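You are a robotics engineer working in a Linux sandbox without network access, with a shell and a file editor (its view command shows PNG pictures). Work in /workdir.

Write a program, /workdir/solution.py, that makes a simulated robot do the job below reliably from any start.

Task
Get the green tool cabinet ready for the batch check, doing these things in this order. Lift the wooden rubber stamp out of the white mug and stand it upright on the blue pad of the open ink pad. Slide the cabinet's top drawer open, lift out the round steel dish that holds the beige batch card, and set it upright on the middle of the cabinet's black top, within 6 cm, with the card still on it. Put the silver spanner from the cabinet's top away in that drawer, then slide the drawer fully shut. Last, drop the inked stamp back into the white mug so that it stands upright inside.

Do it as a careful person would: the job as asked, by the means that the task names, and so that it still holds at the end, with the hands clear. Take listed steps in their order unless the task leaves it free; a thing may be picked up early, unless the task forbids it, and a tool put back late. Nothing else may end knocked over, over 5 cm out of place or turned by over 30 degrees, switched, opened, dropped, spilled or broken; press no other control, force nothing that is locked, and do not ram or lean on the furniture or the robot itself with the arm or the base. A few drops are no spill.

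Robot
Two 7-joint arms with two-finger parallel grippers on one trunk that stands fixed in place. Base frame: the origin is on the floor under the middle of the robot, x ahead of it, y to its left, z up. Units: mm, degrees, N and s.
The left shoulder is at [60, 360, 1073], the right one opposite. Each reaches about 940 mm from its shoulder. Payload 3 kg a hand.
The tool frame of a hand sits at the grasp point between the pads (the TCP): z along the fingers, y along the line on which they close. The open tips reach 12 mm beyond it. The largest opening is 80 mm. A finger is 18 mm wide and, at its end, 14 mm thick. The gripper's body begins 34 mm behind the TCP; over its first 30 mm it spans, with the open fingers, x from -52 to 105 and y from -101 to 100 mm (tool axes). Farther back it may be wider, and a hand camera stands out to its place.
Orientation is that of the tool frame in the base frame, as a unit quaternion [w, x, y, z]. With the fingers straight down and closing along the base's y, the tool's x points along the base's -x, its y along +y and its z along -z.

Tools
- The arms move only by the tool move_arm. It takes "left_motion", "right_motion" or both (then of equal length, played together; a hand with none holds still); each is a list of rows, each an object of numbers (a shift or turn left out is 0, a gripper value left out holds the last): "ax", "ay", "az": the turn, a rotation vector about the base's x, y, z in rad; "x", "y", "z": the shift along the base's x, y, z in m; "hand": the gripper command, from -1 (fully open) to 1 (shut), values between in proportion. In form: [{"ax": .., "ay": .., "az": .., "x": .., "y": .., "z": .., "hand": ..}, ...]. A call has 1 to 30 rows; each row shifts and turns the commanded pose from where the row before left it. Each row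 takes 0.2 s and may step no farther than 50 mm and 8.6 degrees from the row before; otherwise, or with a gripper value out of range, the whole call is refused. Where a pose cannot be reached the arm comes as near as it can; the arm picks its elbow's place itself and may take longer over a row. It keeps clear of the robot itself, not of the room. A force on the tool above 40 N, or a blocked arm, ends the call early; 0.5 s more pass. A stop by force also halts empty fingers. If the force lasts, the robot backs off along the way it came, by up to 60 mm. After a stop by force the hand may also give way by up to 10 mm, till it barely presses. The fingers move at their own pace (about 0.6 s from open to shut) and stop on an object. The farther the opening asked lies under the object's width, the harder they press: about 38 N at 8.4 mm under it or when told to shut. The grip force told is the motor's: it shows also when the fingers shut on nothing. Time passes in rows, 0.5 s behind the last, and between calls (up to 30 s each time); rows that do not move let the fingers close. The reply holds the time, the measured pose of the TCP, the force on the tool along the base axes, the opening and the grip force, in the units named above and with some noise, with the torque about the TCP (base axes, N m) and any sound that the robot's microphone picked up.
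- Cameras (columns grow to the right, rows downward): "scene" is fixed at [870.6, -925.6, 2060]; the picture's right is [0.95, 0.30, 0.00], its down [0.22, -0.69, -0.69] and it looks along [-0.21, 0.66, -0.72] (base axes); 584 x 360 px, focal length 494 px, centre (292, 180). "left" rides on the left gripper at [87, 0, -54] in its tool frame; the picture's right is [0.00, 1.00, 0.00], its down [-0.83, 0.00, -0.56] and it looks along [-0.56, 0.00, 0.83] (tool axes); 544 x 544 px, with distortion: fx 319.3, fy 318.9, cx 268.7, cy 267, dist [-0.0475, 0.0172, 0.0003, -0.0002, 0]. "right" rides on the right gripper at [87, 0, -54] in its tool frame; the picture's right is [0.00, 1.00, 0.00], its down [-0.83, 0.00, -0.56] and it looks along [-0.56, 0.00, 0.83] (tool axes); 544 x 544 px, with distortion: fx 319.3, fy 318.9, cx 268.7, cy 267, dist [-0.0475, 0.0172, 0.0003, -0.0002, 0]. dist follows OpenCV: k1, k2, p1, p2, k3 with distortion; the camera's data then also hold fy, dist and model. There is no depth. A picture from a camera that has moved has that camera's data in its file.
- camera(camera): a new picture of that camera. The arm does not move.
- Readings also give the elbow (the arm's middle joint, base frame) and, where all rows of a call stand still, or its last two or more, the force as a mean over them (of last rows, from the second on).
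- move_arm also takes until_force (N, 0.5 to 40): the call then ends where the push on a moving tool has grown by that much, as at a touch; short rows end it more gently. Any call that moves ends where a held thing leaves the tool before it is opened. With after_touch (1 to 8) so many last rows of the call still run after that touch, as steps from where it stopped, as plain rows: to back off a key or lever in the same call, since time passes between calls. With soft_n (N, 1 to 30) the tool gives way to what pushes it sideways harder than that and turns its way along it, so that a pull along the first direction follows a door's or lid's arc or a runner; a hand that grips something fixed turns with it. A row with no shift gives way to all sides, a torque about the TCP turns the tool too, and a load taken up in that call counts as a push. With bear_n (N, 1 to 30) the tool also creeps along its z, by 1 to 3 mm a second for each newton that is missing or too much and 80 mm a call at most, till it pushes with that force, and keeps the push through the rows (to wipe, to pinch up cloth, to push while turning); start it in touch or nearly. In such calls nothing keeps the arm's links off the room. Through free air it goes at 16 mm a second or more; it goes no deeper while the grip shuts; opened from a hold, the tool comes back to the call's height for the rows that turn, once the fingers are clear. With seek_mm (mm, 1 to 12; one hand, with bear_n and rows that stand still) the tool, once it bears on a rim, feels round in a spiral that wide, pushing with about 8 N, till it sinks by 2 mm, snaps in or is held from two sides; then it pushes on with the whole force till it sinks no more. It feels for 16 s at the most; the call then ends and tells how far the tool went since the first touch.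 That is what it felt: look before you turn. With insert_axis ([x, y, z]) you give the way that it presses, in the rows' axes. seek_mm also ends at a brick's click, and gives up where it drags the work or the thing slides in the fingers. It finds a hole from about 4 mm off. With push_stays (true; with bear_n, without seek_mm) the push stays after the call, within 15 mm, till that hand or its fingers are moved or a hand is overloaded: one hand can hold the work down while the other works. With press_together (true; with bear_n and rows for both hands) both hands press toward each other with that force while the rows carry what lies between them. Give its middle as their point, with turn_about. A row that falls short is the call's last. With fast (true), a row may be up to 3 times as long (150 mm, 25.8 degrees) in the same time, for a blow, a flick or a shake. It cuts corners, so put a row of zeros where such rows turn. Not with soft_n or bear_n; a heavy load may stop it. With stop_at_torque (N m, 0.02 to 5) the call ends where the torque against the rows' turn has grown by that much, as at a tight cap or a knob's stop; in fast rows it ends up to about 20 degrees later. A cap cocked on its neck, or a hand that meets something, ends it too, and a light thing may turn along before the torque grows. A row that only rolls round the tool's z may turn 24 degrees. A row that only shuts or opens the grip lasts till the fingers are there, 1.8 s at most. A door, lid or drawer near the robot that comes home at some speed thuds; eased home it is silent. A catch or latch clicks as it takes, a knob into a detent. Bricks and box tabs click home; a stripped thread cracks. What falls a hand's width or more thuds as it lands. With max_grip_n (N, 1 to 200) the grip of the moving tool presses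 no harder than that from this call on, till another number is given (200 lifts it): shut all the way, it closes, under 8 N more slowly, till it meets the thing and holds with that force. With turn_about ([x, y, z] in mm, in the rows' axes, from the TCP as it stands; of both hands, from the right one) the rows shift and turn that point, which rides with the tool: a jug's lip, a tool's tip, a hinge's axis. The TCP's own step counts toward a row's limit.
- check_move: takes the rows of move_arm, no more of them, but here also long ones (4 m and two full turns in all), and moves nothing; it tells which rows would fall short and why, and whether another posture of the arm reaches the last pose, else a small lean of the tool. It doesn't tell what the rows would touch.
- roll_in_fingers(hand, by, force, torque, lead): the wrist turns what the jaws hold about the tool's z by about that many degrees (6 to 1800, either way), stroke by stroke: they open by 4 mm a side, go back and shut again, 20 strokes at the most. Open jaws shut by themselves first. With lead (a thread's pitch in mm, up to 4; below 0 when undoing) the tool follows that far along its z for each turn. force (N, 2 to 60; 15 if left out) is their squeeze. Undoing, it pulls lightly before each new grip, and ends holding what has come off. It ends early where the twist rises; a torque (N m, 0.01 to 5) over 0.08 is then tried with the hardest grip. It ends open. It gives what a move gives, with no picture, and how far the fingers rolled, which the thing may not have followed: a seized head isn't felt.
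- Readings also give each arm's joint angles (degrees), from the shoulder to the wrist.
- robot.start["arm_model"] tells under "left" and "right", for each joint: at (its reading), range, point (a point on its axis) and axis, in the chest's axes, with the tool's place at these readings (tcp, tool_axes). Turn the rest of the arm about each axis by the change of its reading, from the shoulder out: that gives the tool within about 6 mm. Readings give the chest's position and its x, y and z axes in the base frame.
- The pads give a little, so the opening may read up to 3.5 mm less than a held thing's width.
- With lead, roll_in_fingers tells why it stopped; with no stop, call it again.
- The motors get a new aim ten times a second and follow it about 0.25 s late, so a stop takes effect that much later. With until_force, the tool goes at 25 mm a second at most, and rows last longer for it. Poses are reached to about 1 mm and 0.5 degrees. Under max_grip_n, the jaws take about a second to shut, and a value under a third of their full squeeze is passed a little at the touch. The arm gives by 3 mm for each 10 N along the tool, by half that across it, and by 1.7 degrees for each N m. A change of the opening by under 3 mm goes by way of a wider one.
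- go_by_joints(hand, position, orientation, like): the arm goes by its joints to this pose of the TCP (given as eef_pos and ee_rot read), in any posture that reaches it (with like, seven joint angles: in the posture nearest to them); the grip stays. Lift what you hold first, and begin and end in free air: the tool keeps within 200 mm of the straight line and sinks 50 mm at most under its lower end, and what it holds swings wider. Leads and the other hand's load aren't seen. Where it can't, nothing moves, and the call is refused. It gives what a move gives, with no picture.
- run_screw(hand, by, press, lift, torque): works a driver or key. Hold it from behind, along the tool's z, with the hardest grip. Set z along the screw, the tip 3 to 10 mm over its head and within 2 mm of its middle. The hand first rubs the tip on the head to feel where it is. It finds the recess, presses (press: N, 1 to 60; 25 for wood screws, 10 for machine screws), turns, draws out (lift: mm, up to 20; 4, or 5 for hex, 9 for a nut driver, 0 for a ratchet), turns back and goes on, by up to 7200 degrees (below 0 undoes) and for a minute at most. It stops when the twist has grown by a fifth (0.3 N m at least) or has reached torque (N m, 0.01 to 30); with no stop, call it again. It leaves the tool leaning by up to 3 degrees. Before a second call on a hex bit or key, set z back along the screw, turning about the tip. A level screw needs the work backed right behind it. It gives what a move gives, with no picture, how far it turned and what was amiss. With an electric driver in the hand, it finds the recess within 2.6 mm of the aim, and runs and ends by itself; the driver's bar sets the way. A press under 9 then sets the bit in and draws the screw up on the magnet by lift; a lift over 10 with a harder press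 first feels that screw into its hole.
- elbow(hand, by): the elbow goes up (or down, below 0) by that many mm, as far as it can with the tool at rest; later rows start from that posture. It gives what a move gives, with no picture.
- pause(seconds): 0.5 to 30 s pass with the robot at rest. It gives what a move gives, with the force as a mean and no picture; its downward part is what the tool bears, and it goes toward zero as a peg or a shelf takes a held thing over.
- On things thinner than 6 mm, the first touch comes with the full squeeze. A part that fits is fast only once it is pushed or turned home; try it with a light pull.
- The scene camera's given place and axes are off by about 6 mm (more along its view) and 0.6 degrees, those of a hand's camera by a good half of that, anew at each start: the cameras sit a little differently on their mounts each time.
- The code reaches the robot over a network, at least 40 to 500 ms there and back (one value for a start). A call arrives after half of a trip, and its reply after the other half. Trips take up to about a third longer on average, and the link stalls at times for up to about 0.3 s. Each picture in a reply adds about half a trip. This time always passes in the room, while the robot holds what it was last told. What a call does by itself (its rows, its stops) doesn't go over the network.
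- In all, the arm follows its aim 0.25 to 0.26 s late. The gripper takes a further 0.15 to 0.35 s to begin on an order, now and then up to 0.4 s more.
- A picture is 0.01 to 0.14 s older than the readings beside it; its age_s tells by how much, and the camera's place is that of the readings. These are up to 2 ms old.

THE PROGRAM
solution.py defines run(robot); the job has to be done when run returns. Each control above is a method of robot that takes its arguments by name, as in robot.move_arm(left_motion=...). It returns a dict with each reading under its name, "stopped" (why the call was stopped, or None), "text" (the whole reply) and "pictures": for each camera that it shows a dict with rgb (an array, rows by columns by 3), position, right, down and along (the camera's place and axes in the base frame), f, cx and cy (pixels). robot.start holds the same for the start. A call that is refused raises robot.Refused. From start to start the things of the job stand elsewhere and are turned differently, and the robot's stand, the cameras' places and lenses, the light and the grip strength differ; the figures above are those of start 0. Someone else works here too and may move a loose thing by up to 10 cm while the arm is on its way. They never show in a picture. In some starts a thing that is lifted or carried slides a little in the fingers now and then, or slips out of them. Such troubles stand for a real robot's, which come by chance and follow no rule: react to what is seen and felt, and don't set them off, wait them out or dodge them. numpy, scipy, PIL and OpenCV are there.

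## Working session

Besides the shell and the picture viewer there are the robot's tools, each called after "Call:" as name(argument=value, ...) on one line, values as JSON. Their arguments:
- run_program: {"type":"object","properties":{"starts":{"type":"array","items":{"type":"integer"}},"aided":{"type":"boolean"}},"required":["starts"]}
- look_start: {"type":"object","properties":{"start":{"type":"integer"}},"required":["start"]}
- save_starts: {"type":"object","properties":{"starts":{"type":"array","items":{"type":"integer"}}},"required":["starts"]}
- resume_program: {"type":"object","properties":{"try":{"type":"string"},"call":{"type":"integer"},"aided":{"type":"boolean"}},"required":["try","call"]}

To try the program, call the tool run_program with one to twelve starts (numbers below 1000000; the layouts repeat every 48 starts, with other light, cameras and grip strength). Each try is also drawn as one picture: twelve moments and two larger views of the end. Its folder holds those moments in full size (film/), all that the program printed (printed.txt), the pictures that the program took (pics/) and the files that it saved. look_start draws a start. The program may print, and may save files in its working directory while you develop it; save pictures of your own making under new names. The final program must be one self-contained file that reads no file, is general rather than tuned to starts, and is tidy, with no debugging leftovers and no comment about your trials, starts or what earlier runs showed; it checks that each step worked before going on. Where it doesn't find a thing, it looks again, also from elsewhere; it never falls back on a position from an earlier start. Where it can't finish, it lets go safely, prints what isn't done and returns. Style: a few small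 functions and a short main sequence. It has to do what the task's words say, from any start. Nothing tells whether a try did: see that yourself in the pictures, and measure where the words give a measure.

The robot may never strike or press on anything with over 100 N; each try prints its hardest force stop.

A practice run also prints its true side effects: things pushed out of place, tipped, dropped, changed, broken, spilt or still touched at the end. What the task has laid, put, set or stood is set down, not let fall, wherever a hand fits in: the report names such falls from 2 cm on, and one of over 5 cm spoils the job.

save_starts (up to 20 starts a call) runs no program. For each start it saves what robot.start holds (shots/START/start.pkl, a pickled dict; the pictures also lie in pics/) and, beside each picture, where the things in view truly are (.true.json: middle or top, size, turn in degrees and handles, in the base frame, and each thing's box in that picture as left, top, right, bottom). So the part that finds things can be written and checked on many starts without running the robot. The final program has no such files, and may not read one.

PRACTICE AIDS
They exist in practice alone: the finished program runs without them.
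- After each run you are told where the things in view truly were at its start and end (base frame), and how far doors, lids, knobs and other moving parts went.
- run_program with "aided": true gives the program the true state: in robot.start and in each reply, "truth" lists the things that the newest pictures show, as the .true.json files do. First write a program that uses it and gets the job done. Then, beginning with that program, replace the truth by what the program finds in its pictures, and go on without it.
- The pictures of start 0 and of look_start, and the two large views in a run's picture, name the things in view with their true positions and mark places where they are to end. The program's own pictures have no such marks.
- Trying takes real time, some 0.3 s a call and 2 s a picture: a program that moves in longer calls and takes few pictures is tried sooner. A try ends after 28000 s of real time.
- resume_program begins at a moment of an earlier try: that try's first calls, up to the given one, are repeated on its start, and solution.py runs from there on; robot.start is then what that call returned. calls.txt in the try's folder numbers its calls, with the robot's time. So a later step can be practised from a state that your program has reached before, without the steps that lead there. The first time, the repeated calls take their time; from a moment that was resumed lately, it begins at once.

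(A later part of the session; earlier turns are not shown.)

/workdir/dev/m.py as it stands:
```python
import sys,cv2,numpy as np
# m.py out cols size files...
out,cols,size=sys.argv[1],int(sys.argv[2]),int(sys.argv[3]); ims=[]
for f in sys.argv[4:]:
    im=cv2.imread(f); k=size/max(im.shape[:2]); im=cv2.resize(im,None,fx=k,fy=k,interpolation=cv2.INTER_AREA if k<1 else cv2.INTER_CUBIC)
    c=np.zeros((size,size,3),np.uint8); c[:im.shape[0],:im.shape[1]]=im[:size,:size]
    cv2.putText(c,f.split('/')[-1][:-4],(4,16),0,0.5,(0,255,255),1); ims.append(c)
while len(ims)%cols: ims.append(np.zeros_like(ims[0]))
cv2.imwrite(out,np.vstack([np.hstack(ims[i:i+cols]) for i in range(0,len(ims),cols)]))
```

```bash
cd /workdir && python dev/m.py /tmp/m549.png 3 544 $(ls runs/046_start549/pics/*.png | tail -3); cat src/a_head.py src/d_plan.py
```

```text
"""Get the tool cabinet ready for the batch check.

Lengths are in mm, angles in degrees.  Poses are 4 x 4 matrices in the cabinet's frame: the origin
is on the floor under the middle of the top, x points to the wall, y to the left and z up.  A
thing's own origin is the middle of its foot.
"""
from collections import namedtuple
from itertools import islice, product

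import cv2
import numpy as np
from scipy.optimize import minimize
from scipy.spatial.transform import Rotation

# The cabinet
TOP, RIM, RAIL, FLOOR = 960, 972, 931, 852      # heights: mat, its rim, the top's underside, drawer floor
MAT = np.array([220, 330])                      # half sizes of the black mat
FACE, WALL = -230, 238                          # x of the cabinet's front and of the wall behind it
LIP, PULL, PULL_TOP = -262, 916, 928            # the pull: x of its lip when shut, its middle and top height
INSIDE_FRONT, INSIDE_SIDE = -210, 300
AJAR, TRAVEL = 170, 365                         # how far the drawer is drawn by its pull, and in all

# The things
KNOB, MUG_FLOOR, MUG_HEIGHT, PAD_HEIGHT, CARD_HEIGHT = 62, 4, 80, 14, 14


class Failed(Exception):
    """A step that can't be finished."""


# ------------------------------------------------------------------------------------- geometry

def at(x=0, y=0, z=0, yaw=0):
    pose = turn("z", yaw)
    pose[:3, 3] = x, y, z
    return pose


def turn(axis, angle):
    pose = np.eye(4)
    pose[:3, :3] = Rotation.from_euler(axis, angle, degrees=True).as_matrix()
    return pose


def hand_down(azimuth=0, lean=0, roll=0):
    """Fingers down, leaning toward the azimuth; at roll 0 the camera is on the low, near side."""
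    return turn("z", azimuth) @ turn("y", 180 - lean) @ turn("z", roll)


def shifted(poses, by):
    poses = np.array(poses)
    poses[..., :3, 3] += by
    return poses


def raised(pose, height):
    return shifted(pose, [0, 0, height - pose[2, 3]])


def placed(poses, points):
    """Points given in the frame of each pose, in the outer frame."""
    return np.asarray(points, float) @ np.swapaxes(poses[..., :3, :3], -1, -2) + poses[..., None, :3, 3]


def yaw_of(pose):
    return np.degrees(np.arctan2(pose[1, 0], pose[0, 0]))


def gap(a, b):
    return np.linalg.norm(a[:3, 3] - b[:3, 3])


def change(a, b):
    """How far apart two poses of a small thing are, its turn included."""
    return gap(a, b) + 25 * np.linalg.norm(a[:3, :3] - b[:3, :3])


def unit(v):
    return v / np.linalg.norm(v, axis=-1, keepdims=True)


def grid(*axes):
    return np.array(list(product(*axes)), float)


def ring(radius, z=0, count=16):
    a = np.arange(count) * 2 * np.pi / count
    return np.c_[radius * np.cos(a), radius * np.sin(a), np.full(count, z)]


def box(x0, x1, y0, y1, z0, z1):
    return (x0 + x1) / 2, (y0 + y1) / 2, (z0 + z1) / 2, (x1 - x0) / 2, (y1 - y0) / 2, (z1 - z0) / 2, 0


def cylinder(centre, radius, z0, z1):
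    return centre[0], centre[1], (z0 + z1) / 2, 0, 0, (z1 - z0) / 2, radius


def clearance(points, solids):
    """Distance of each set of points (..., n, 3) from the nearest solid; below 0 inside one."""
    x, y, z = np.ascontiguousarray(np.moveaxis(points, -1, 0), np.float32)
    least = np.full(points.shape[:-2], np.inf)
    for cx, cy, cz, hx, hy, hz, radius in np.array(solids, np.float32):
        dx, dy, dz = abs(x - cx) - hx, abs(y - cy) - hy, abs(z - cz) - hz
        side = np.sqrt(dx.clip(0) ** 2 + dy.clip(0) ** 2) + np.maximum(dx, dy).clip(None, 0) - radius
        distance = np.sqrt(side.clip(0) ** 2 + dz.clip(0) ** 2) + np.maximum(side, dz).clip(None, 0)
        least = np.minimum(least, distance.min(-1))
    return least


# ------------------------------------------------------------------------------------- planning

class Kind:
    """How a thing is handled: its grips with their costs, its outline, and the fingers' settings."""

    def __init__(self, grips, outline, opening, width, sag, carry, hub=0):
        self.grips = np.array([grip for grip, _ in grips])
        self.costs = np.array([cost for _, cost in grips], float)
        self.outline, self.opening, self.width = outline, opening, width
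        self.sag = sag                                  # how far it may hang lower than thought
        self.carry, self.hub = carry, hub               # the height at which a point on its axis is carried


def tip_depth(lean):
    """How far the lowest corner of a leaning finger lies under the grasp point."""
    return 11 * np.cos(np.radians(lean)) + 9 * np.sin(np.radians(lean))


STAMP_OUTLINE = np.vstack([grid([-31, 0, 31], [-16, 16], [3, 19]), ring(16, KNOB, 4), [[0, 0, 78]]])
KINDS = {
    "stamp": Kind([(at(z=KNOB) @ hand_down(azimuth, lean) @ at(-min(lean / 5, 6), 0, -6.5, roll),
                    0.25 * lean + 2 * (roll and lean > 30))
                   for azimuth, lean, roll in grid(range(0, 360, 15), range(0, 57, 8), (0, 180))],
                  STAMP_OUTLINE, opening=38, width=(24, 33), sag=14, carry=1116, hub=KNOB),
    "fallen stamp": Kind([(at(z=KNOB - 1) @ hand_down(azimuth + side, lean) @ at(0, 0, -5, roll + skew), (abs(side) + abs(skew)) / 4)
                          for azimuth, side, lean, roll, skew
                          in grid(range(0, 360, 90), (0, -13, 13), range(45, 136, 15), (0, 180), (0, -27, 27))],
                         STAMP_OUTLINE, opening=39, width=(24, 34), sag=14, carry=1116, hub=KNOB),
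    "dish": Kind([(at(yaw=angle) @ at(y=48, z=17) @ turn("x", -16) @ at(z=tip_depth(lean))
                   @ hand_down(azimuth, lean, roll), 0.2 * lean)
                  for angle, azimuth, lean, roll in grid(range(0, 360, 15), (0, 180), (0, 15, 30, 42), (0, 180))
                  if lean or not azimuth],
                 np.vstack([ring(55, 35), ring(45, 3), grid([-64, 0, 64], [-38, 38], [CARD_HEIGHT])]),
                 opening=24, width=(0.5, 8), sag=26, carry=1070),
    "spanner": Kind([(at(x=along, z=2 + tip_depth(lean)) @ hand_down(azimuth, lean, roll), 0.2 * abs(along) + 0.4 * lean)
                     for along, azimuth, lean, roll in grid(range(-48, 37, 12), (0, 180), (0, 12, 25), (0, 180))
                     if lean or not azimuth],
                    grid(np.linspace(-87, 87, 7), [-13, 13], [4]), opening=26, width=(2, 16), sag=22, carry=1070)}
# What the things take up: upright cylinders by the middle of their top and their radius; for the stamp, balls.
BULK = {"mug": [(0, 0, 80, 44), (62, 0, 72, 14)], "dish": [(0, 0, 35, 56), (0, 0, 15, 74)],
        "stamp": [(x, 0, 10, 16) for x in (-18, 0, 18)] + [(0, 0, 30, 8), (0, 0, 45, 11), (0, 0, KNOB, 16)],
        "pad": [(x, y, z, 42) for x in (-22, 22) for y, z in ((0, 2), (72, -7))],
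        "spanner": [(x, 0, 7, 8.5) for x in range(-54, 55, 12)] + [(-76, 0, 9, 12), (73, 0, 9, 16)]}
POKES = np.array([at(z=2 + tip_depth(lean)) @ hand_down(azimuth, lean, roll)
                  for azimuth, lean, roll in grid(range(0, 360, 30), (0, 45), (0, 180)) if lean or not roll])
TIGHT, AMPLE = -3, 22                           # the least room that may still do, and more than enough


class Room:
    """What is known of the cabinet: where the things are and how far the drawer is out."""

    def __init__(self):
        self.things, self.drawer = {}, 0.0

    def kind(self, name):
        return KINDS["fallen stamp" if name == "stamp" and not upright(self.things[name]) else name]

    def rest(self, name):
        """The way in which a thing rests now."""
        return min(all_rests(name), key=lambda rest: np.linalg.norm(rest[2, :3] - self.things[name][2, :3]))

    def in_mug(self, poses):
        off = poses[..., :3, 3] - self.things["mug"][:3, 3]
        return (np.linalg.norm(off[..., :2], axis=-1) < 25) & (off[..., 2] < MUG_HEIGHT - 15)

    def surfaces(self):
        return [box(FACE, -FACE, -340, 340, RAIL, TOP), box(LIP - self.drawer, -FACE, -313, 313, 0, FLOOR),
                box(WALL, 2000, -3000, 3000, 0, 3000)]

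    def edges(self):
        """The mat's rim and the drawer's walls."""
        solids = [box(LIP - self.drawer, INSIDE_FRONT - self.drawer, -313, 313, 800, PULL_TOP)]
        for s in (-1, 1):
            solids += [box(*sorted([s * MAT[0], -s * FACE]), -340, 340, RAIL, RIM),
                       box(FACE, -FACE, *sorted([s * MAT[1], s * 340]), RAIL, RIM),
                       box(INSIDE_FRONT - self.drawer, 0, *sorted([s * INSIDE_SIDE, s * 320]), 800, PULL_TOP)]
        return solids

    def bulk(self, but=()):
        """The things, as upright cylinders."""
        tops = [(placed(pose, [point])[0] + [0, 0, radius * (name == "stamp")], radius)
                for name, pose in self.things.items() if name not in but for *point, radius in BULK[name]]
        return [cylinder(top, radius, (FLOOR if top[2] < RAIL else TOP) - 20, top[2]) for top, radius in tops]

    def obstacles(self, but=()):
        return self.edges() + self.bulk(but)

    def slide(self, to):
        """Note that the drawer, with what lies in it, has moved."""
        for name, pose in self.things.items():
            if pose[2, 3] < RAIL:
                self.things[name] = shifted(pose, [self.drawer - to, 0, 0])
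        self.drawer = to

    def ways(self, name, poses):
        """For each pose of a thing, the shifts that take it out from under the top or out of the mug and up to
        its carrying height; the stamp rises away from a near edge."""
        kind, ways = self.kind(name), np.zeros((len(poses), 4, 3))
        under = placed(poses, kind.outline)[..., 0].max(-1) - FACE + 10
        ways[:, 2:, 0] = -np.where(poses[:, 2, 3] < RAIL, under.clip(0), 0)[:, None]
        ways[:, 1:3, 2] = 24
        if name == "stamp":
            ways[:, 2, 2] += 62 * self.in_mug(poses)
            inward = poses[:, :3, 3].clip([-110, -200, 0], [WALL, 200, HIGH]) - poses[:, :3, 3]
            room = clearance(poses[:, None, :3, 3] + inward[:, None] * [[0.5], [1]], self.bulk(["stamp", "pad"]))
            ways[:, 3] = inward * (room[:, None] > 60)
        ways[:, 3, 2] = np.maximum(kind.carry - poses[:, 2, 3] - kind.hub * poses[:, 2, 2], ways[:, 2, 2])
        return ways

    def ease(self, arm, name, poses, grips):
        """The least room (to the arm's limits and to the obstacles) with the thing at each of the
        poses in each of the grips, on the whole way up from there; below -100 where that can't work."""
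        if len(poses) > 1 and len(poses) * len(grips) > 2000:
            return np.vstack([self.ease(arm, name, half, grips) for half in np.array_split(poses, 2)])
        ways = self.ways(name, poses)
        ways = np.concatenate([ways, ways[:, 2:].mean(1, keepdims=True)], 1)
        tools = shifted(np.repeat((poses[:, None] @ grips)[:, :, None], 5, 2), ways[:, None])
        inside = np.broadcast_to(self.in_mug(poses)[:, None] & (name == "stamp"), tools.shape[:2])
        lean = np.degrees(np.arccos(-tools[:, :, 0, 2, 2].clip(-1, 1)))
        ease = np.minimum(arm.slack(tools[:, :, :3]).min(-1), np.where(inside, 30 - 0.56 * lean, 2 * (70 - lean))).clip(None, AMPLE)
        good = ease > TIGHT
        tools = tools[good]
        body = clearance(arm.body(tools), self.obstacles([name]) + self.surfaces()).min(-1)
        tips = placed(tools[:, :3], fingers(self.kind(name).opening))
        room = np.where(inside[good], AMPLE, clearance(tips, self.obstacles([name])).min(-1))
        room = np.minimum(2 * room + 3, 12 * clearance(tips[:, 0], self.surfaces()) + 8)
        ease[good] = np.minimum.reduce([ease[good], body, np.maximum(room, room / 5)])
        return ease - 30 * (ease <= 0) - 100 * (ease <= TIGHT)

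    def roomy(self, arms, name):
        return any(self.ease(arm, name, self.things[name][None], self.kind(name).grips).max() > 9 for arm in arms)

    def best_goals(self, arm, name, grips, goals):
        """For each grip: the worth of the best of the goals, and that goal."""
        poses, costs = goals
        worth = self.ease(arm, name, poses, grips) - costs[:, None]
        return worth.max(0), poses[worth.argmax(0)]

    def plan(self, arms, name, goals, missed):
        """The worth, arm and grip of the best way to take a thing to one of the goals; grips near
        poses of the hand that have missed it are worth less."""
        kind, plans = self.kind(name), []
        costs = kind.costs + [sum(20 * (change(self.things[name] @ grip, miss) < 20) for miss in missed) for grip in kind.grips]
        for arm in arms:
            take = self.ease(arm, name, self.things[name][None], kind.grips)[0]
            good = np.flatnonzero(take > -100)
            if len(good):
                put = self.best_goals(arm, name, kind.grips[good], goals)[0]
                worth = np.minimum(take[good], put) + 0.2 * (take[good] + put) - costs[good]
                plans.append((worth.max(), arm, kind.grips[good[worth.argmax()]]))
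        return max(plans, key=lambda plan: plan[0], default=(-np.inf, None, None))

    def free(self, name, poses, costs, margin):
        """Those of the poses at which the thing touches nothing; a tight place costs more."""
        room = clearance(placed(poses, KINDS[name].outline), self.obstacles([name]))
        if room.max() <= 3:
            raise Failed(f"there is no room for the {name}")
        return poses[room > 3], (costs + (margin - room).clip(0))[room > 3]

    def anywhere(self, arms, name, rests):
        """Roomy places on the top, handy for both arms, with the thing resting in one of the given ways."""
        spots = grid(range(-120, 121, 30), range(-210, 211, 30), [TOP + 5])
        room = clearance(spots[:, None], self.obstacles([name]))
        reach = np.sort([np.linalg.norm(spots - arm.shoulder, axis=1) for arm in arms], 0)
        order = np.argsort(0.7 * reach[1] + 0.3 * reach[0] - 2.5 * room.clip(None, 130) + 1000 * (room < 45))
        chosen = []
        for spot in spots[order]:
            if len(chosen) < 6 and all(np.linalg.norm(spot - other) > 50 for other in chosen):
                chosen.append(spot)
        poses = np.array([at(x, y, TOP, yaw) @ rest for x, y, _ in chosen for yaw in range(0, 360, 30) for rest in rests])
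        return self.free(name, poses, np.zeros(len(poses)), 20)

    def spare(self, arms, name):
        """Places for setting a thing down anyhow, if possible upright."""
        poses, costs = self.anywhere(arms, name, all_rests(name))
        return poses, costs + 10 * (poses[:, 2, 2] < 0.9)

    def standing(self, arms):
        """Places for standing the stamp up; from a slight tilt it settles by itself."""
        tilts = [at()] + [at(z=10) @ turn("y", angle) for angle in (-18, 18)] + [at(z=2) @ turn("x", angle) for angle in (-9, 9)]
        poses, costs = self.anywhere(arms, "stamp", tilts)
        return poses, costs + 3 * (poses[:, 2, 2] < 0.999)

    def on_pad(self):
        shifts = grid((-11, 0, 11), (-6, 0, 6), (-8, 0, 8, 172, 180, 188))
        off = abs(shifts[:, 0]) * 0.5 + abs(shifts[:, 1]) + abs((shifts[:, 2] + 90) % 180 - 90) * 0.7
        return np.array([self.things["pad"] @ at(x, y, 0, yaw) for x, y, yaw in shifts])[off < 12], off[off < 12]

    def stamp_on_pad(self):
        stamp = np.linalg.inv(self.things["pad"]) @ self.things["stamp"]
        return upright(stamp) and (abs(placed(stamp, STAMP_OUTLINE)[:, :2]) < [52, 33]).all()

    def stamp_in_mug(self):
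        stamp = self.things["stamp"]
        return upright(stamp) and self.in_mug(stamp) and stamp[2, 3] < TOP + 20

    def into_mug(self):
        return np.array([at(*self.things["mug"][:2, 3], TOP + MUG_FLOOR, yaw) for yaw in range(0, 360, 15)]), np.zeros(24)

    def on_middle(self):
        spots = np.vstack([[[0, 0, 0]], ring(20, count=6), ring(40, count=8)])
        poses = np.array([at(x, y, TOP, yaw) for x, y, _ in spots for yaw in range(0, 360, 20)])
        return self.free("dish", poses, 0.25 * np.hypot(poses[:, 0, 3], poses[:, 1, 3]), 15)

    def into_drawer(self, name="spanner", heights=(0, 15, 40)):
        """Places in the open part of the drawer; where the hand doesn't fit in, a little over its floor."""
        middle = (INSIDE_FRONT - self.drawer + FACE) / 2
        spots = grid((-45, 0), (-160, -80, 0, 80, 160), heights, range(0, 360, 30))
        poses = np.array([at(middle + x, y, FLOOR + z, yaw) for x, y, z, yaw in spots])
        clear = placed(poses, KINDS[name].outline)[..., 0].max(1) < FACE - 10
        return self.free(name, poses[clear], abs(spots[clear, :3]) @ [0.05, 0.01, 0.7], 12)

    def hooks(self):
        """Ways to draw the dish out from under the top with shut fingers: their first poses, costs, and the stroke."""
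        x, y, z = self.things["dish"][:3, 3]
        starts = np.array([at(x - 34, y, FLOOR + tip + tip_depth(lean)) @ hand_down(0, lean, roll)
                           for tip, lean, roll in grid((19, 25), (0, 15, 30, 45), (0, 180))])
        return [(starts, 0, np.array([-stroke, 0, 0])) for stroke in (80, 60, 45, 30) if z < RAIL and x - stroke > FACE - 95]

    def nudges(self, arms, name):
        """Likewise for pushing the spanner or the fallen stamp; those that leave it handiest come first."""
        pose, kind, others, nudges = self.things[name], self.kind(name), self.obstacles([name]), []
        points, surface = np.array(BULK[name])[:, :3], FLOOR if pose[2, 3] < RAIL else TOP
        for way, aside in grid(range(0, 360, 30), (0, -0.6, 0.6)):
            frame = at(*placed(pose, points).mean(0)[:2], surface, yaw_of(pose) + way)
            x, y, _ = placed(np.linalg.inv(frame) @ pose, points).T
            after = frame @ at(55 - 50 * abs(aside), yaw=-45 * aside) @ np.linalg.inv(frame) @ pose
            line = aside * (abs(y).max() + 14)
            if clearance(placed(after, points), others) < 14 or (abs(aside) and abs(line) < 20):
                continue
            starts = np.array([frame @ at(x[abs(y - line).argsort()[:2]].min() - back, line) @ POKES for back in range(6, 56, 2)])
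            tips = placed(starts, fingers(0))
            room = np.minimum.reduce([clearance(tips, self.obstacles())]
                                     + [clearance(tips + on * frame[:3, 0], others) for on in (15, 30, 45)])
            back = (room.clip(None, 4) - 0.1 * np.arange(len(room))[:, None]).argmax(0), np.arange(len(POKES))
            ease = max(self.ease(arm, name, after[None], kind.grips).max() for arm in arms)
            nearer = min(unit(pose[:3, 3] - arm.shoulder) @ frame[:3, 0] for arm in arms) < -0.5
            if room[back].max() > -1 and (ease > -100 or nearer):
                costs = 4 * (4 - room[back]).clip(0) + 100 * (room[back] < -1) + back[0] / 2
                worth = min(ease, 15) - 4 * abs(aside) - 8 * (way % 90 > 0) - costs.min() / 3
                nudges.append((worth, starts[back], costs, 62 * frame[:3, 0]))
        return [nudge[1:] for nudge in sorted(nudges, key=lambda nudge: -nudge[0])]

    def halfway(self, arms, name, goals):
        """Free places from which one of the arms can take the thing on to the goals."""
        kind, (poses, costs) = self.kind(name), self.anywhere(arms, name, [self.rest(name)])
        if self.things[name][2, 3] < RAIL:
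            poses, costs = map(np.concatenate, zip((poses, costs), self.into_drawer(name, [0])))
        onward = np.full(len(poses), -200.0)
        for arm in arms:
            take = self.ease(arm, name, poses, kind.grips)
            good = take.max(0) > 0
            if good.any():
                put = self.best_goals(arm, name, kind.grips[good], goals)[0]
                worth = np.minimum(take[:, good], put) - kind.costs[good]
                onward = np.maximum(onward, worth.max(1))
        return poses, costs + (AMPLE - 5 - onward).clip(0) + [100 * (change(pose, self.things[name]) < 25) for pose in poses]

    def via(self, name, start, end):
        """A point by which to carry a thing, so that it passes neither over other things nor near an edge."""
        vias = np.vstack([[(start + end) / 2], grid(range(-300, 121, 30), range(-270, 271, 45), [end[2]])])
        times = np.linspace(0, 1, 8)[:, None, None]
        points = np.concatenate([start + times * (vias - start), vias + times * (end - vias)]) * [1, 1, 0] + [0, 0, TOP + 5]
        room = np.minimum.reduce([clearance(points[:, :, None], self.bulk([name])) + 30, MAT[1] - abs(points[..., 1]),
                                  points[..., 0] + MAT[0] + self.drawer])
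        lengths = np.linalg.norm([vias - start, end - vias], axis=2)
        return vias[(lengths * (1 + (90 - room).clip(0).reshape(2, 8, -1).mean(1) / 12)).sum(0).argmin()]


def all_rests(name):
    return [rest @ turn("z", flip) for rest in LOOKS[name].rests for flip in (0, 180)]


def upright(pose):
    return pose[2, 2] > 0.95
```

View /tmp/m549.png

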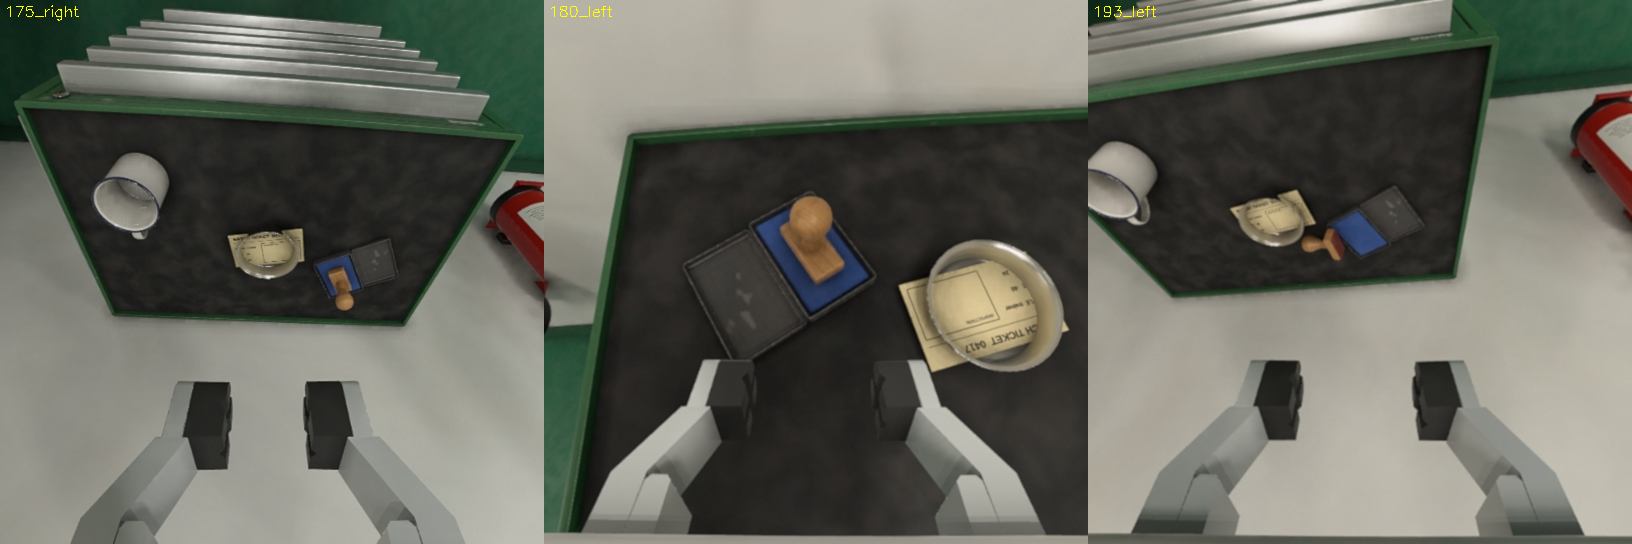

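```bash
cd /workdir && cat src/c_arm.py; ls dev; cat dev/build.sh dev/final.sh dev/harness.py dev/mkresume.py dev/offl.py dev/drops.py dev/ed.py
```

```text
# ----------------------------------------------------------------------------------------- arms

HAND = np.vstack([
    grid([-19, 19], np.linspace(-100, 100, 9), [-34]), grid([-26, 26], np.linspace(-100, 100, 5), [-65, -95]),
    grid([-52], [-15, 15], [-45, -83]), grid([72, 109], [-15, 15], [-49, -83]), [[45, 0, -76]],
    ring(45, -105, 8), ring(60, -135, 8), ring(48, -170, 8)])
STRETCH = 719                                   # shoulder to wrist with the elbow straight
HIGH = 1220                                     # above this height the hands travel freely


def fingers(opening):
    """Points on the outside of the two fingers."""
    profile = (0, 11), (7, 11), (14.5, 11), (0, 2), (14.5, 2), (0, -6), (14.5, -6), (20, -16), (0, -26), (26, -26)
    return np.array([[x, side * (opening / 2 + y), z] for x, side, (y, z) in product((-9, 0, 9), (-1, 1), profile)])


class Arm:
    """One arm, moved by poses in the cabinet's frame."""

    def __init__(self, robot, name, cabinet):
        self.robot, self.name, self.side = robot, name, 1 if name == "left" else -1
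        self.reply, self.parked = robot.start, False
        self.cabinet, self.aim = np.eye(4), tool_pose(robot.start, name)
        self.refer_to(cabinet)

    def refer_to(self, cabinet):
        self.cabinet, self.aim = cabinet, np.linalg.inv(cabinet) @ self.cabinet @ self.aim
        self.shoulder = placed(np.linalg.inv(cabinet), [[60, 360 * self.side, 1073]])[0]

    def read(self, what):
        return self.reply[f"{self.name}_{what}"]

    def pose(self):
        return np.linalg.inv(self.cabinet) @ tool_pose(self.reply, self.name)

    def wrist(self, poses):
        """For tool poses: the wrist's place, the reach to spare, and the angle of the last joint."""
        x, z = poses[..., :3, 0], poses[..., :3, 2]
        out = poses[..., :3, 3] - 207 * z - self.shoulder
        across = unit(out - (out * z).sum(-1, keepdims=True) * z)
        out = out - 88 * across
        roll = np.degrees(np.arctan2(-(x * np.cross(z, across)).sum(-1), -(x * across).sum(-1)))
        return self.shoulder + out, STRETCH - np.linalg.norm(out, axis=-1), (225 - self.side * roll) % 360 - 225

    def slack(self, poses):
        """How far (mm or degrees) the poses are from the limits of the arm."""
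        _, spare, roll = self.wrist(poses)
        return np.minimum.reduce([spare, STRETCH - spare - 300, 110 - roll, roll + 200])

    def body(self, poses):
        """Points on the outside of the hand, the wrist and the forearm."""
        wrist = self.wrist(poses)[0]
        back = unit(self.shoulder - wrist)
        aside = unit(np.cross(back, [0, 0, 1]))
        under = [wrist + a * back + b * aside - [0, 0, 58] for a in (0, 70, 140) for b in (-80, -27, 27, 80)]
        return np.concatenate([placed(poses, HAND), np.stack(under, -2)], -2)

    def within_reach(self, pose):
        """The pose, drawn toward the shoulder as far as the reach asks."""
        while self.wrist(pose)[1] < 4:
            pose = shifted(pose, 2 * unit((self.shoulder - pose[:3, 3]) * [1, 1, 0]))
        return pose

    def rows(self, poses, steps, swing=8):
        rows, last = [], self.aim
        for pose, step in zip(poses, np.broadcast_to(steps, len(poses))):
            shift = pose[:3, 3] - last[:3, 3]
            spin = Rotation.from_matrix(pose[:3, :3] @ last[:3, :3].T).as_rotvec()
            count = int(max(np.linalg.norm(shift) / step, np.degrees(np.linalg.norm(spin)) / swing)) + 1
            values = np.r_[self.cabinet[:3, :3] @ shift / 1000, self.cabinet[:3, :3] @ spin] / count
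            rows += [dict(zip(("x", "y", "z", "ax", "ay", "az"), values.tolist()))] * count
            last = pose
        return rows

    def can_move(self, *poses):
        rows = self.rows(poses, 1000, swing=170)
        return "fall short" not in self.robot.check_move(**{self.name + "_motion": rows})["text"]

    def move(self, *poses, step=45, **options):
        """Go through the poses in straight lines; False if the arm stopped or fell short."""
        rows, self.parked = self.rows(poses, step), False
        for first in range(0, len(rows), 30):
            self.reply = self.robot.move_arm(**{self.name + "_motion": rows[first:first + 30]}, **options)
            if self.reply["stopped"] or "out of reach" in self.reply["text"]:
                self.aim = self.pose()
                return False
        self.aim = poses[-1]
        return True

    def ease_to(self, pose, force, *via):
        """Go the last bit slowly, making up for the arm's own error; returns the way left at a touch."""
        way, self.aim = [self.aim, *via], self.pose()
        way.append(shifted(pose, (way[-1] - pose)[:3, 3] * 20 / max(gap(way[-1], pose), 20)))
        self.move(*way, pose, step=[6] * len(way) + [3], until_force=force)
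        return gap(self.pose(), pose)

    def grip(self, opening):
        """Set the fingers; returns the width of what they hold."""
        for _ in range(3):
            self.reply = self.robot.move_arm(**{self.name + "_motion": [{"hand": 1 - opening / 40}]})
            if not self.reply["stopped"]:
                break
            self.aim = self.pose()
            self.move(shifted(self.aim, [0, 0, 1]))
        return self.holds()

    def straddle(self, pose, opening):
        """Ease the open fingers round a thing; if their backs brush against something, narrow them and go on."""
        left = self.ease_to(pose, 4)
        if 2.5 < left < 12:
            self.grip(opening - 5)
            left = self.ease_to(pose, 4)
        return left < 4.5

    def holds(self):
        return self.read("opening") if self.read("finger_force") > 8 else 0

    def in_the_open(self, pose):
        """The pose, kept well off the wall and within reach."""
        return self.within_reach(shifted(pose, [min(WALL - 160 - pose[0, 3], 0), 0, 0]))

    def off_the_wall(self, pose):
        """The pose, moved as far as it takes to keep the wrist off the wall and within reach."""
        return self.within_reach(shifted(pose, [min(WALL - 30 - self.body(pose)[:, 0].max(), 0), 0, 0]))

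    def rise(self):
        if self.aim[2, 3] < HIGH - 1:
            self.move(self.in_the_open(raised(self.aim, HIGH)))

    def fly(self, pose):
        """Take the empty hand to a high pose, and the arm to its plain elbow-up posture."""
        self.rise()
        pose = self.in_the_open(pose)
        ends = np.array([self.aim[:3, 3], pose[:3, 3]]) - self.shoulder
        swing = unit(unit(ends).sum(0)) * np.linalg.norm(ends, axis=1).mean() + self.shoulder
        if swing[0] > WALL - 130 and gap(self.aim, pose) > 200:     # in one swing it would come near the wall
            self.fly(shifted(pose, (ends[0] - ends[1]) / 2))
        wrist, _, roll = self.wrist(pose)
        out = self.cabinet[:3, :3] @ (wrist - self.shoulder)
        goal = self.cabinet @ pose
        try:
            self.reply = self.robot.go_by_joints(
                hand=self.name, position=goal[:3, 3].tolist(),
                orientation=np.roll(Rotation.from_matrix(goal[:3, :3]).as_quat(), 1).tolist(),
                like=[float(-self.side * np.degrees(np.arctan2(out[1], out[0]))), 20, 0, 80, 0, 80, float(roll)])
        except self.robot.Refused:
            return self.can_move(pose) and self.move(pose)
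        self.aim, self.parked = self.pose() if self.reply["stopped"] else pose, False
        return not self.reply["stopped"]

    def lookout(self, target, azimuth):
        """A high pose from which the camera, facing about that way, has a point in the middle of its clear view."""
        spot = self.in_the_open(at(*target[:2], 1370, azimuth) @ at(-230) @ hand_down())[:3, 3]
        x, y, z = target - spot
        lean = np.clip(np.degrees(np.arctan2(np.hypot(x, y) + 87, 54 - z)) - 26, 0, 40)
        return at(*spot) @ hand_down(np.degrees(np.arctan2(y, x)), lean)

    def glide(self, goal, via):
        """Take the hand by way of a point to a pose, turning it the way round that the wrist allows."""
        start, spin = self.aim, Rotation.from_matrix((goal @ np.linalg.inv(self.aim))[:3, :3])
        twist = (np.degrees(2 * np.arctan2(*spin.as_quat()[2:])) + 180) % 360 - 180
        swing = (Rotation.from_euler("z", -twist, degrees=True) * spin).as_rotvec()
        paths = []
        for angle in (twist, twist - 360 * np.sign(twist)):
            times = np.linspace(0, 1, 3 + 2 * int(max(abs(angle), 60 * np.linalg.norm(swing)) / 48))
            path = np.array([at(yaw=angle * t) for t in times])
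            path[:, :3, :3] = path[:, :3, :3] @ Rotation.from_rotvec(times[:, None] * swing).as_matrix() @ start[:3, :3]
            path[:, :3, 3] = np.transpose([np.interp(times, (0, 0.5, 1), xs) for xs in zip(start[:3, 3], via, goal[:3, 3])])
            paths.append(path)
        path = min(paths, key=lambda poses: abs(np.diff(self.wrist(poses)[2])).sum())
        keep = self.in_the_open if abs(twist) + 60 * np.linalg.norm(swing) > 30 else self.within_reach
        return self.move(*map(keep, path[1:-1]), goal, step=30)

    def park(self):
        if not self.parked:
            azimuth = 25 * self.side - yaw_of(self.cabinet)
            self.parked = self.fly(at(*self.shoulder[:2], 1350, azimuth) @ at(480) @ hand_down())


def tool_pose(reply, hand):
    """A hand's measured pose in the base frame."""
    pose = at(*reply[hand + "_eef_pos"])
    pose[:3, :3] = Rotation.from_quat(np.roll(reply[hand + "_ee_rot"], -1)).as_matrix()
    return pose

bad.py
base.py
brief.sh
build.sh
build_aided.sh
cab.py
cal.py
col.py
col2.py
common.py
cover.py
crop.py
data.py
dims.py
drops.py
ds
ds.py
ed.py
edge.py
edge2.py
ex1.py
ex2.py
ex3.py
ex4.py
ex5.py
final.sh
fing.py
geo.py
hand.png
harness.py
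held.py
m.py
mkresume.py
mont.py
mont2.py
mugtest.py
odd.py
offl.py
one.py
over.py
pure_v1.py
pure_v2.py
pure_v3.py
rake.py
reach.py
rect.py
rescene.py
resume.py
scene0.png
scene1.png
scene2.png
scene3.png
shake.py
sheet.py
shots.py
show.py
srch.py
summ.py
sv.py
t2.sh
truth_eyes.py
v.png
cd /workdir; cat src/a_head.py src/b_eyes.py src/c_arm.py src/d_plan.py src/e_job.py dev/harness.py $1 > solution.py; python3 -c "import solution"
cd /workdir; cat src/a_head.py src/b_eyes.py src/c_arm.py src/d_plan.py src/e_job.py | grep -v '^ *log(' | python3 -c "
import sys,re; print(re.sub(r'\n{4,}','\n\n\n',sys.stdin.read()).rstrip())" > solution.py; python3 -c "import solution"; wc solution.py; grep -n "log(" solution.py | grep -v np.log



# ---- development harness
import pickle, time
np.set_printoptions(precision=1, suppress=True, linewidth=200)
NOW={}
def truth_poses(truth):
    N={'rubber stamp':'stamp','enamel mug':'mug','spanner':'spanner','steel parts dish':'dish'}; out={}
    for t in truth:
        n=N.get(t['name'])
        if t['name']=='ink pad' and 'top' in t: n='pad'; p=at(*t['top'],t['yaw'])
        elif n is None: continue
        elif n=='stamp':
            c=np.array(t['centre']); p=at(*c,t['yaw'])
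            if t['tilt']>3:
                z=unit(np.array(t['handles'][0])-c); x=unit(p[:3,0]-z*(z@p[:3,0])+[0,0,1e-3]); p[:3,:3]=np.c_[x,np.cross(z,x),z]
            p=p@at(z=-39)
        else:
            p=at(*t['centre'][:2],t['foot_top_z'][0]+(2 if n=='spanner' else 0),t['yaw'])
            if n=='mug': p=p@at(-15.5)
        out[n]=(p,t.get('tilt',0))
    return out
def show(p): return '%s y%d'%(np.round(p[:3,3]).astype(int),yaw_of(p))+(' t%d'%np.degrees(np.arccos(p[2,2].clip(-1,1))) if p[2,2]<.998 else '')
def log(*a):
    if a[0] in ('   see','   held'):
        name,score,pose=('stamp',*a[1:]) if a[0]=='   held' else a[1:4]; wanted=a[0]=='   held' or a[4]; a=[a[0],name+'!'*wanted,'%.2f'%score]
        if score<.3 and not wanted: return
        if pose is not None:
            a.append(show(pose)); T=NOW.get('truth',{}).get(name)
            if T:
                t=np.linalg.inv(NOW['job'].eyes.cabinet)@T[0]; a.append('err %s'%(pose-t)[:3,3])
                if gap(pose,t)>5 and score>LOOKS[name].least or T[1]>3: a.append(('WRONG ' if gap(pose,t)>5 else '')+'true %s tilt %d'%(show(t),T[1]))
    print(*a, file=open('log.txt', 'a'))
class Spy:
    def __init__(s, robot): s._r=robot; s.start=robot.start; s.Refused=robot.Refused; s.n=0; s.keep(robot.start)
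    def keep(s,r):
        if r.get('pictures'):
            pickle.dump({k:v for k,v in r.items() if k!='text'},open('shot%03d.pkl'%s.n,'wb')); NOW['truth']=truth_poses(r.get('truth',[]))
    def __getattr__(s, name):
        def call(**kw):
            try: r=getattr(s._r,name)(**kw)
            except s.Refused as e: log('REFUSED',name,e); raise
            s.n+=1
            if name=='camera':
                j=NOW.get('job'); r['state']=j and dict(things=dict(j.room.things),drawer=j.room.drawer,cabinet=j.eyes.cabinet,mount=j.eyes.mounts[kw['camera']])
                log('#%d'%s.n,'camera',kw['camera']); s.keep(r); return r
            if name=='check_move':
                if 'short' in r['text']: log('#%d'%s.n,'check',r['text'][:130])
                return r
            h=kw.get('hand') or ('left' if 'left_motion' in kw else 'right')
            rows=kw.get(h+'_motion',[]); j=NOW.get('job'); C=np.linalg.inv(j.eyes.cabinet) if j else np.eye(4)
            ex=[l.replace('the force on the tool changed by as much as was asked; the commanded pose now lies on the row\'s line, as far along as the tool got','touch')[:200] for l in r['text'].split('\n') if not l.startswith(('left_','right_','chest','clock','truth','stops so')) and 'joints allow' not in l]
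            log('#%d'%s.n,r['clock'],h[0].upper(),name[:4],len(rows),kw.get('until_force',''),(C@tool_pose(r,h))[:3,3],'F',np.round(r[h+'_wrist_force']).astype(int),'w',r[h+'_opening'],'q',np.round(r[h+'_joint angles']).astype(int),*ex)
            return r
        return call
_move=Arm.move
def _m(self,*poses,**kw):
    r=_move(self,*poses,**kw); e=self.pose()[:3,3]-poses[-1][:3,3]
    if np.linalg.norm(e)>3.5 and 'until_force' not in kw: log('      off',e,'lean',round(np.degrees(np.arccos(-poses[-1][2,2].clip(-1,1)))))
    return r
Arm.move=_m
_init=Job.__init__
def _i(self,robot): _init(self,robot); NOW['job']=self
Job.__init__=_i
_loc=Job.locate_cabinet
def _l(self):
    rough=self.eyes.cabinet; _loc(self); log('cabinet',self.eyes.cabinet[:2,3],'%.2f'%yaw_of(self.eyes.cabinet),'rough',rough[:2,3])
Job.locate_cabinet=_l
_run=run
def run(robot):
    t=time.process_time()
    try: _run(Spy(robot))
    finally: log('cpu',time.process_time()-t)
# mkresume.py run shot 'python body'  -> dev/resume.py (state of that shot inlined)
import sys,pickle,glob,numpy as np
run,n,body=sys.argv[1],int(sys.argv[2]),sys.argv[3]
mounts={}
for f in sorted(glob.glob(f'runs/{run}/shot*.pkl'))[1:]:
    r=pickle.load(open(f,'rb')); mounts[list(r['pictures'])[0]]=r['state']['mount'].tolist()
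for h in ('left','right'): mounts.setdefault(h,np.eye(4).tolist())
st=pickle.load(open(f'runs/{run}/shot{n:03d}.pkl','rb'))['state']
open('dev/resume.py','w').write(f'''

def _run(robot):
    job=Job.__new__(Job); NOW['job']=job; job.robot=robot; job.room=room=Room(); e=job.eyes=Eyes.__new__(Eyes); e.robot=robot; e.room=room
    e.mounts={{k:np.array(v) for k,v in {mounts}.items()}}; e.cabinet=np.array({st['cabinet'].tolist()})
    room.drawer={float(st['drawer'])}; room.things={{k:np.array(v) for k,v in { {k:v.tolist() for k,v in st['things'].items()} }.items()}}
    job.arms=[Arm(robot,n,e.cabinet) for n in ('left','right')]
    try: {body}
    except Failed as why: print('FAILED',why)
    job.stand_clear()
''')
import sys; sys.path.insert(0,'/workdir'); sys.path.insert(0,'/workdir/dev')
import numpy as np, common
import solution as S
S.log=lambda *a:None
class R: pass
def job(s):
    r=R(); r.start=common.start(s); T=common.truth(s)
    top=T['tool cabinet top']; C=S.at(*top['top'][:2],0,top['yaw']+90)
    j=S.Job.__new__(S.Job); j.robot=r; j.room=S.Room(); j.arms=[S.Arm(r,n,C) for n in ('left','right')]
    j.room.things={n:np.linalg.inv(C)@p for n,(p,_) in S.truth_poses(T.values()).items()}
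    return j
if __name__=='__main__':
  for s in range(48):
    j=job(s); room=j.room; T=room.things
    if len(T)<4: print(s,'missing',list(T)); continue
    w=j.widest(); mug=T['mug'][:3,3]
    d=min(np.hypot(*(mug-a.shoulder)[:2]) for a in j.arms)
    take=max(room.ease(a,'stamp',T['stamp'][None],S.KINDS['stamp'].grips).max() for a in j.arms)
    T['stamp']=T['pad'].copy(); put=max(room.ease(a,'stamp',T['stamp'][None],S.KINDS['stamp'].grips).max() for a in j.arms)
    mid=room.on_middle()[1]
    T['dish']=S.at(z=960); room.drawer=w
    p=room.plan(j.arms,'spanner',room.into_drawer(),[])
    lean=np.degrees(np.arccos(-p[2][2,2])) if p[1] else -1
    print(s,'widest %d mug %d take %.0f pad %.0f mid %.0f'%(w,d,take,put,mid.min()),'spanner',T['spanner'][:2,3].round(),round(S.yaw_of(T['spanner'])),'worth %.0f'%p[0],p[1] and p[1].name,'lean %.0f'%lean, p[1] and round(p[2][0,3]))

# ---- dev: let the stamp fall at awkward places and recover it
def _run(robot):
    job=Job(robot); room=job.room; job.locate_cabinet(); job.find("mug","stamp","pad","spanner")
    rng=np.random.default_rng(int(abs(robot.start['left_eef_pos'][0])*10)+SEED)
    for what in SPOTS:
        T=room.things; a=rng.uniform(0,360)
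        p={'wall':at(rng.uniform(130,160),rng.uniform(-120,120),TOP),'mug':T['mug']@at(yaw=a)@at(rng.uniform(70,90)),'mugrim':T['mug']@at(yaw=a)@at(35),
           'pad':T['pad']@at(yaw=a)@at(40),'front':at(-150,rng.uniform(-200,250),TOP),'spanner':T['spanner'],'side':at(rng.uniform(-100,50),265,TOP)}[what]
        goals=np.array([at(p[0,3],p[1,3],TOP+90,yaw) for yaw in rng.uniform(0,360,6)]),np.zeros(6)
        for _ in range(4):
            worth,arm,grip=room.plan(job.arms,'stamp',room.anywhere(job.arms,'stamp',[at()]),[])
            w2=room.plan(job.arms,'stamp',goals,[])
            if w2[0]>-20: worth,arm,grip=w2
            if job.pick(arm,'stamp',grip,[]): break
        pose=room.best_goals(arm,'stamp',grip[None],goals)[1][0]
        job.carry(arm,'stamp',arm.within_reach(pose@grip))
        if what not in ('mugrim',):
            tilt=turn('z',rng.uniform(0,360)); tilt=tilt@turn('x',28)@tilt.T; t=arm.aim.copy(); t[:3,:3]=tilt[:3,:3]@t[:3,:3]
            if arm.can_move(t) and clearance(arm.body(t),room.obstacles(['stamp'])+room.surfaces())>5: arm.move(t)
        arm.grip(50); log('plan DROP',what,show(p))
        try:
            job.find('stamp',near=p[:3,3]); log('plan LIES',show(room.things['stamp']),'true',NOW['truth'].get('stamp') and show(np.linalg.inv(job.eyes.cabinet)@NOW['truth']['stamp'][0]))
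            spots=room.anywhere(job.arms,'stamp',[at()])
            job.bring('stamp',lambda:spots,lambda:upright(room.things['stamp']) and min(gap(room.things['stamp'],q) for q in spots[0])<30)
            print(what,'recovered')
        except Failed as e: print(what,'FAILED',e); break
    job.stand_clear()
SEED=0; SPOTS=['pad','mug','wall','front','spanner','mugrim']
def sub(f,a,b):
    f={'A':'src/a_head.py','B':'src/b_eyes.py','C':'src/c_arm.py','P':'src/d_plan.py','J':'src/e_job.py','H':'dev/harness.py'}.get(f,f)
    s=open('/workdir/'+f).read(); assert s.count(a)==1,(f,a,s.count(a)); open('/workdir/'+f,'w').write(s.replace(a,b))
```

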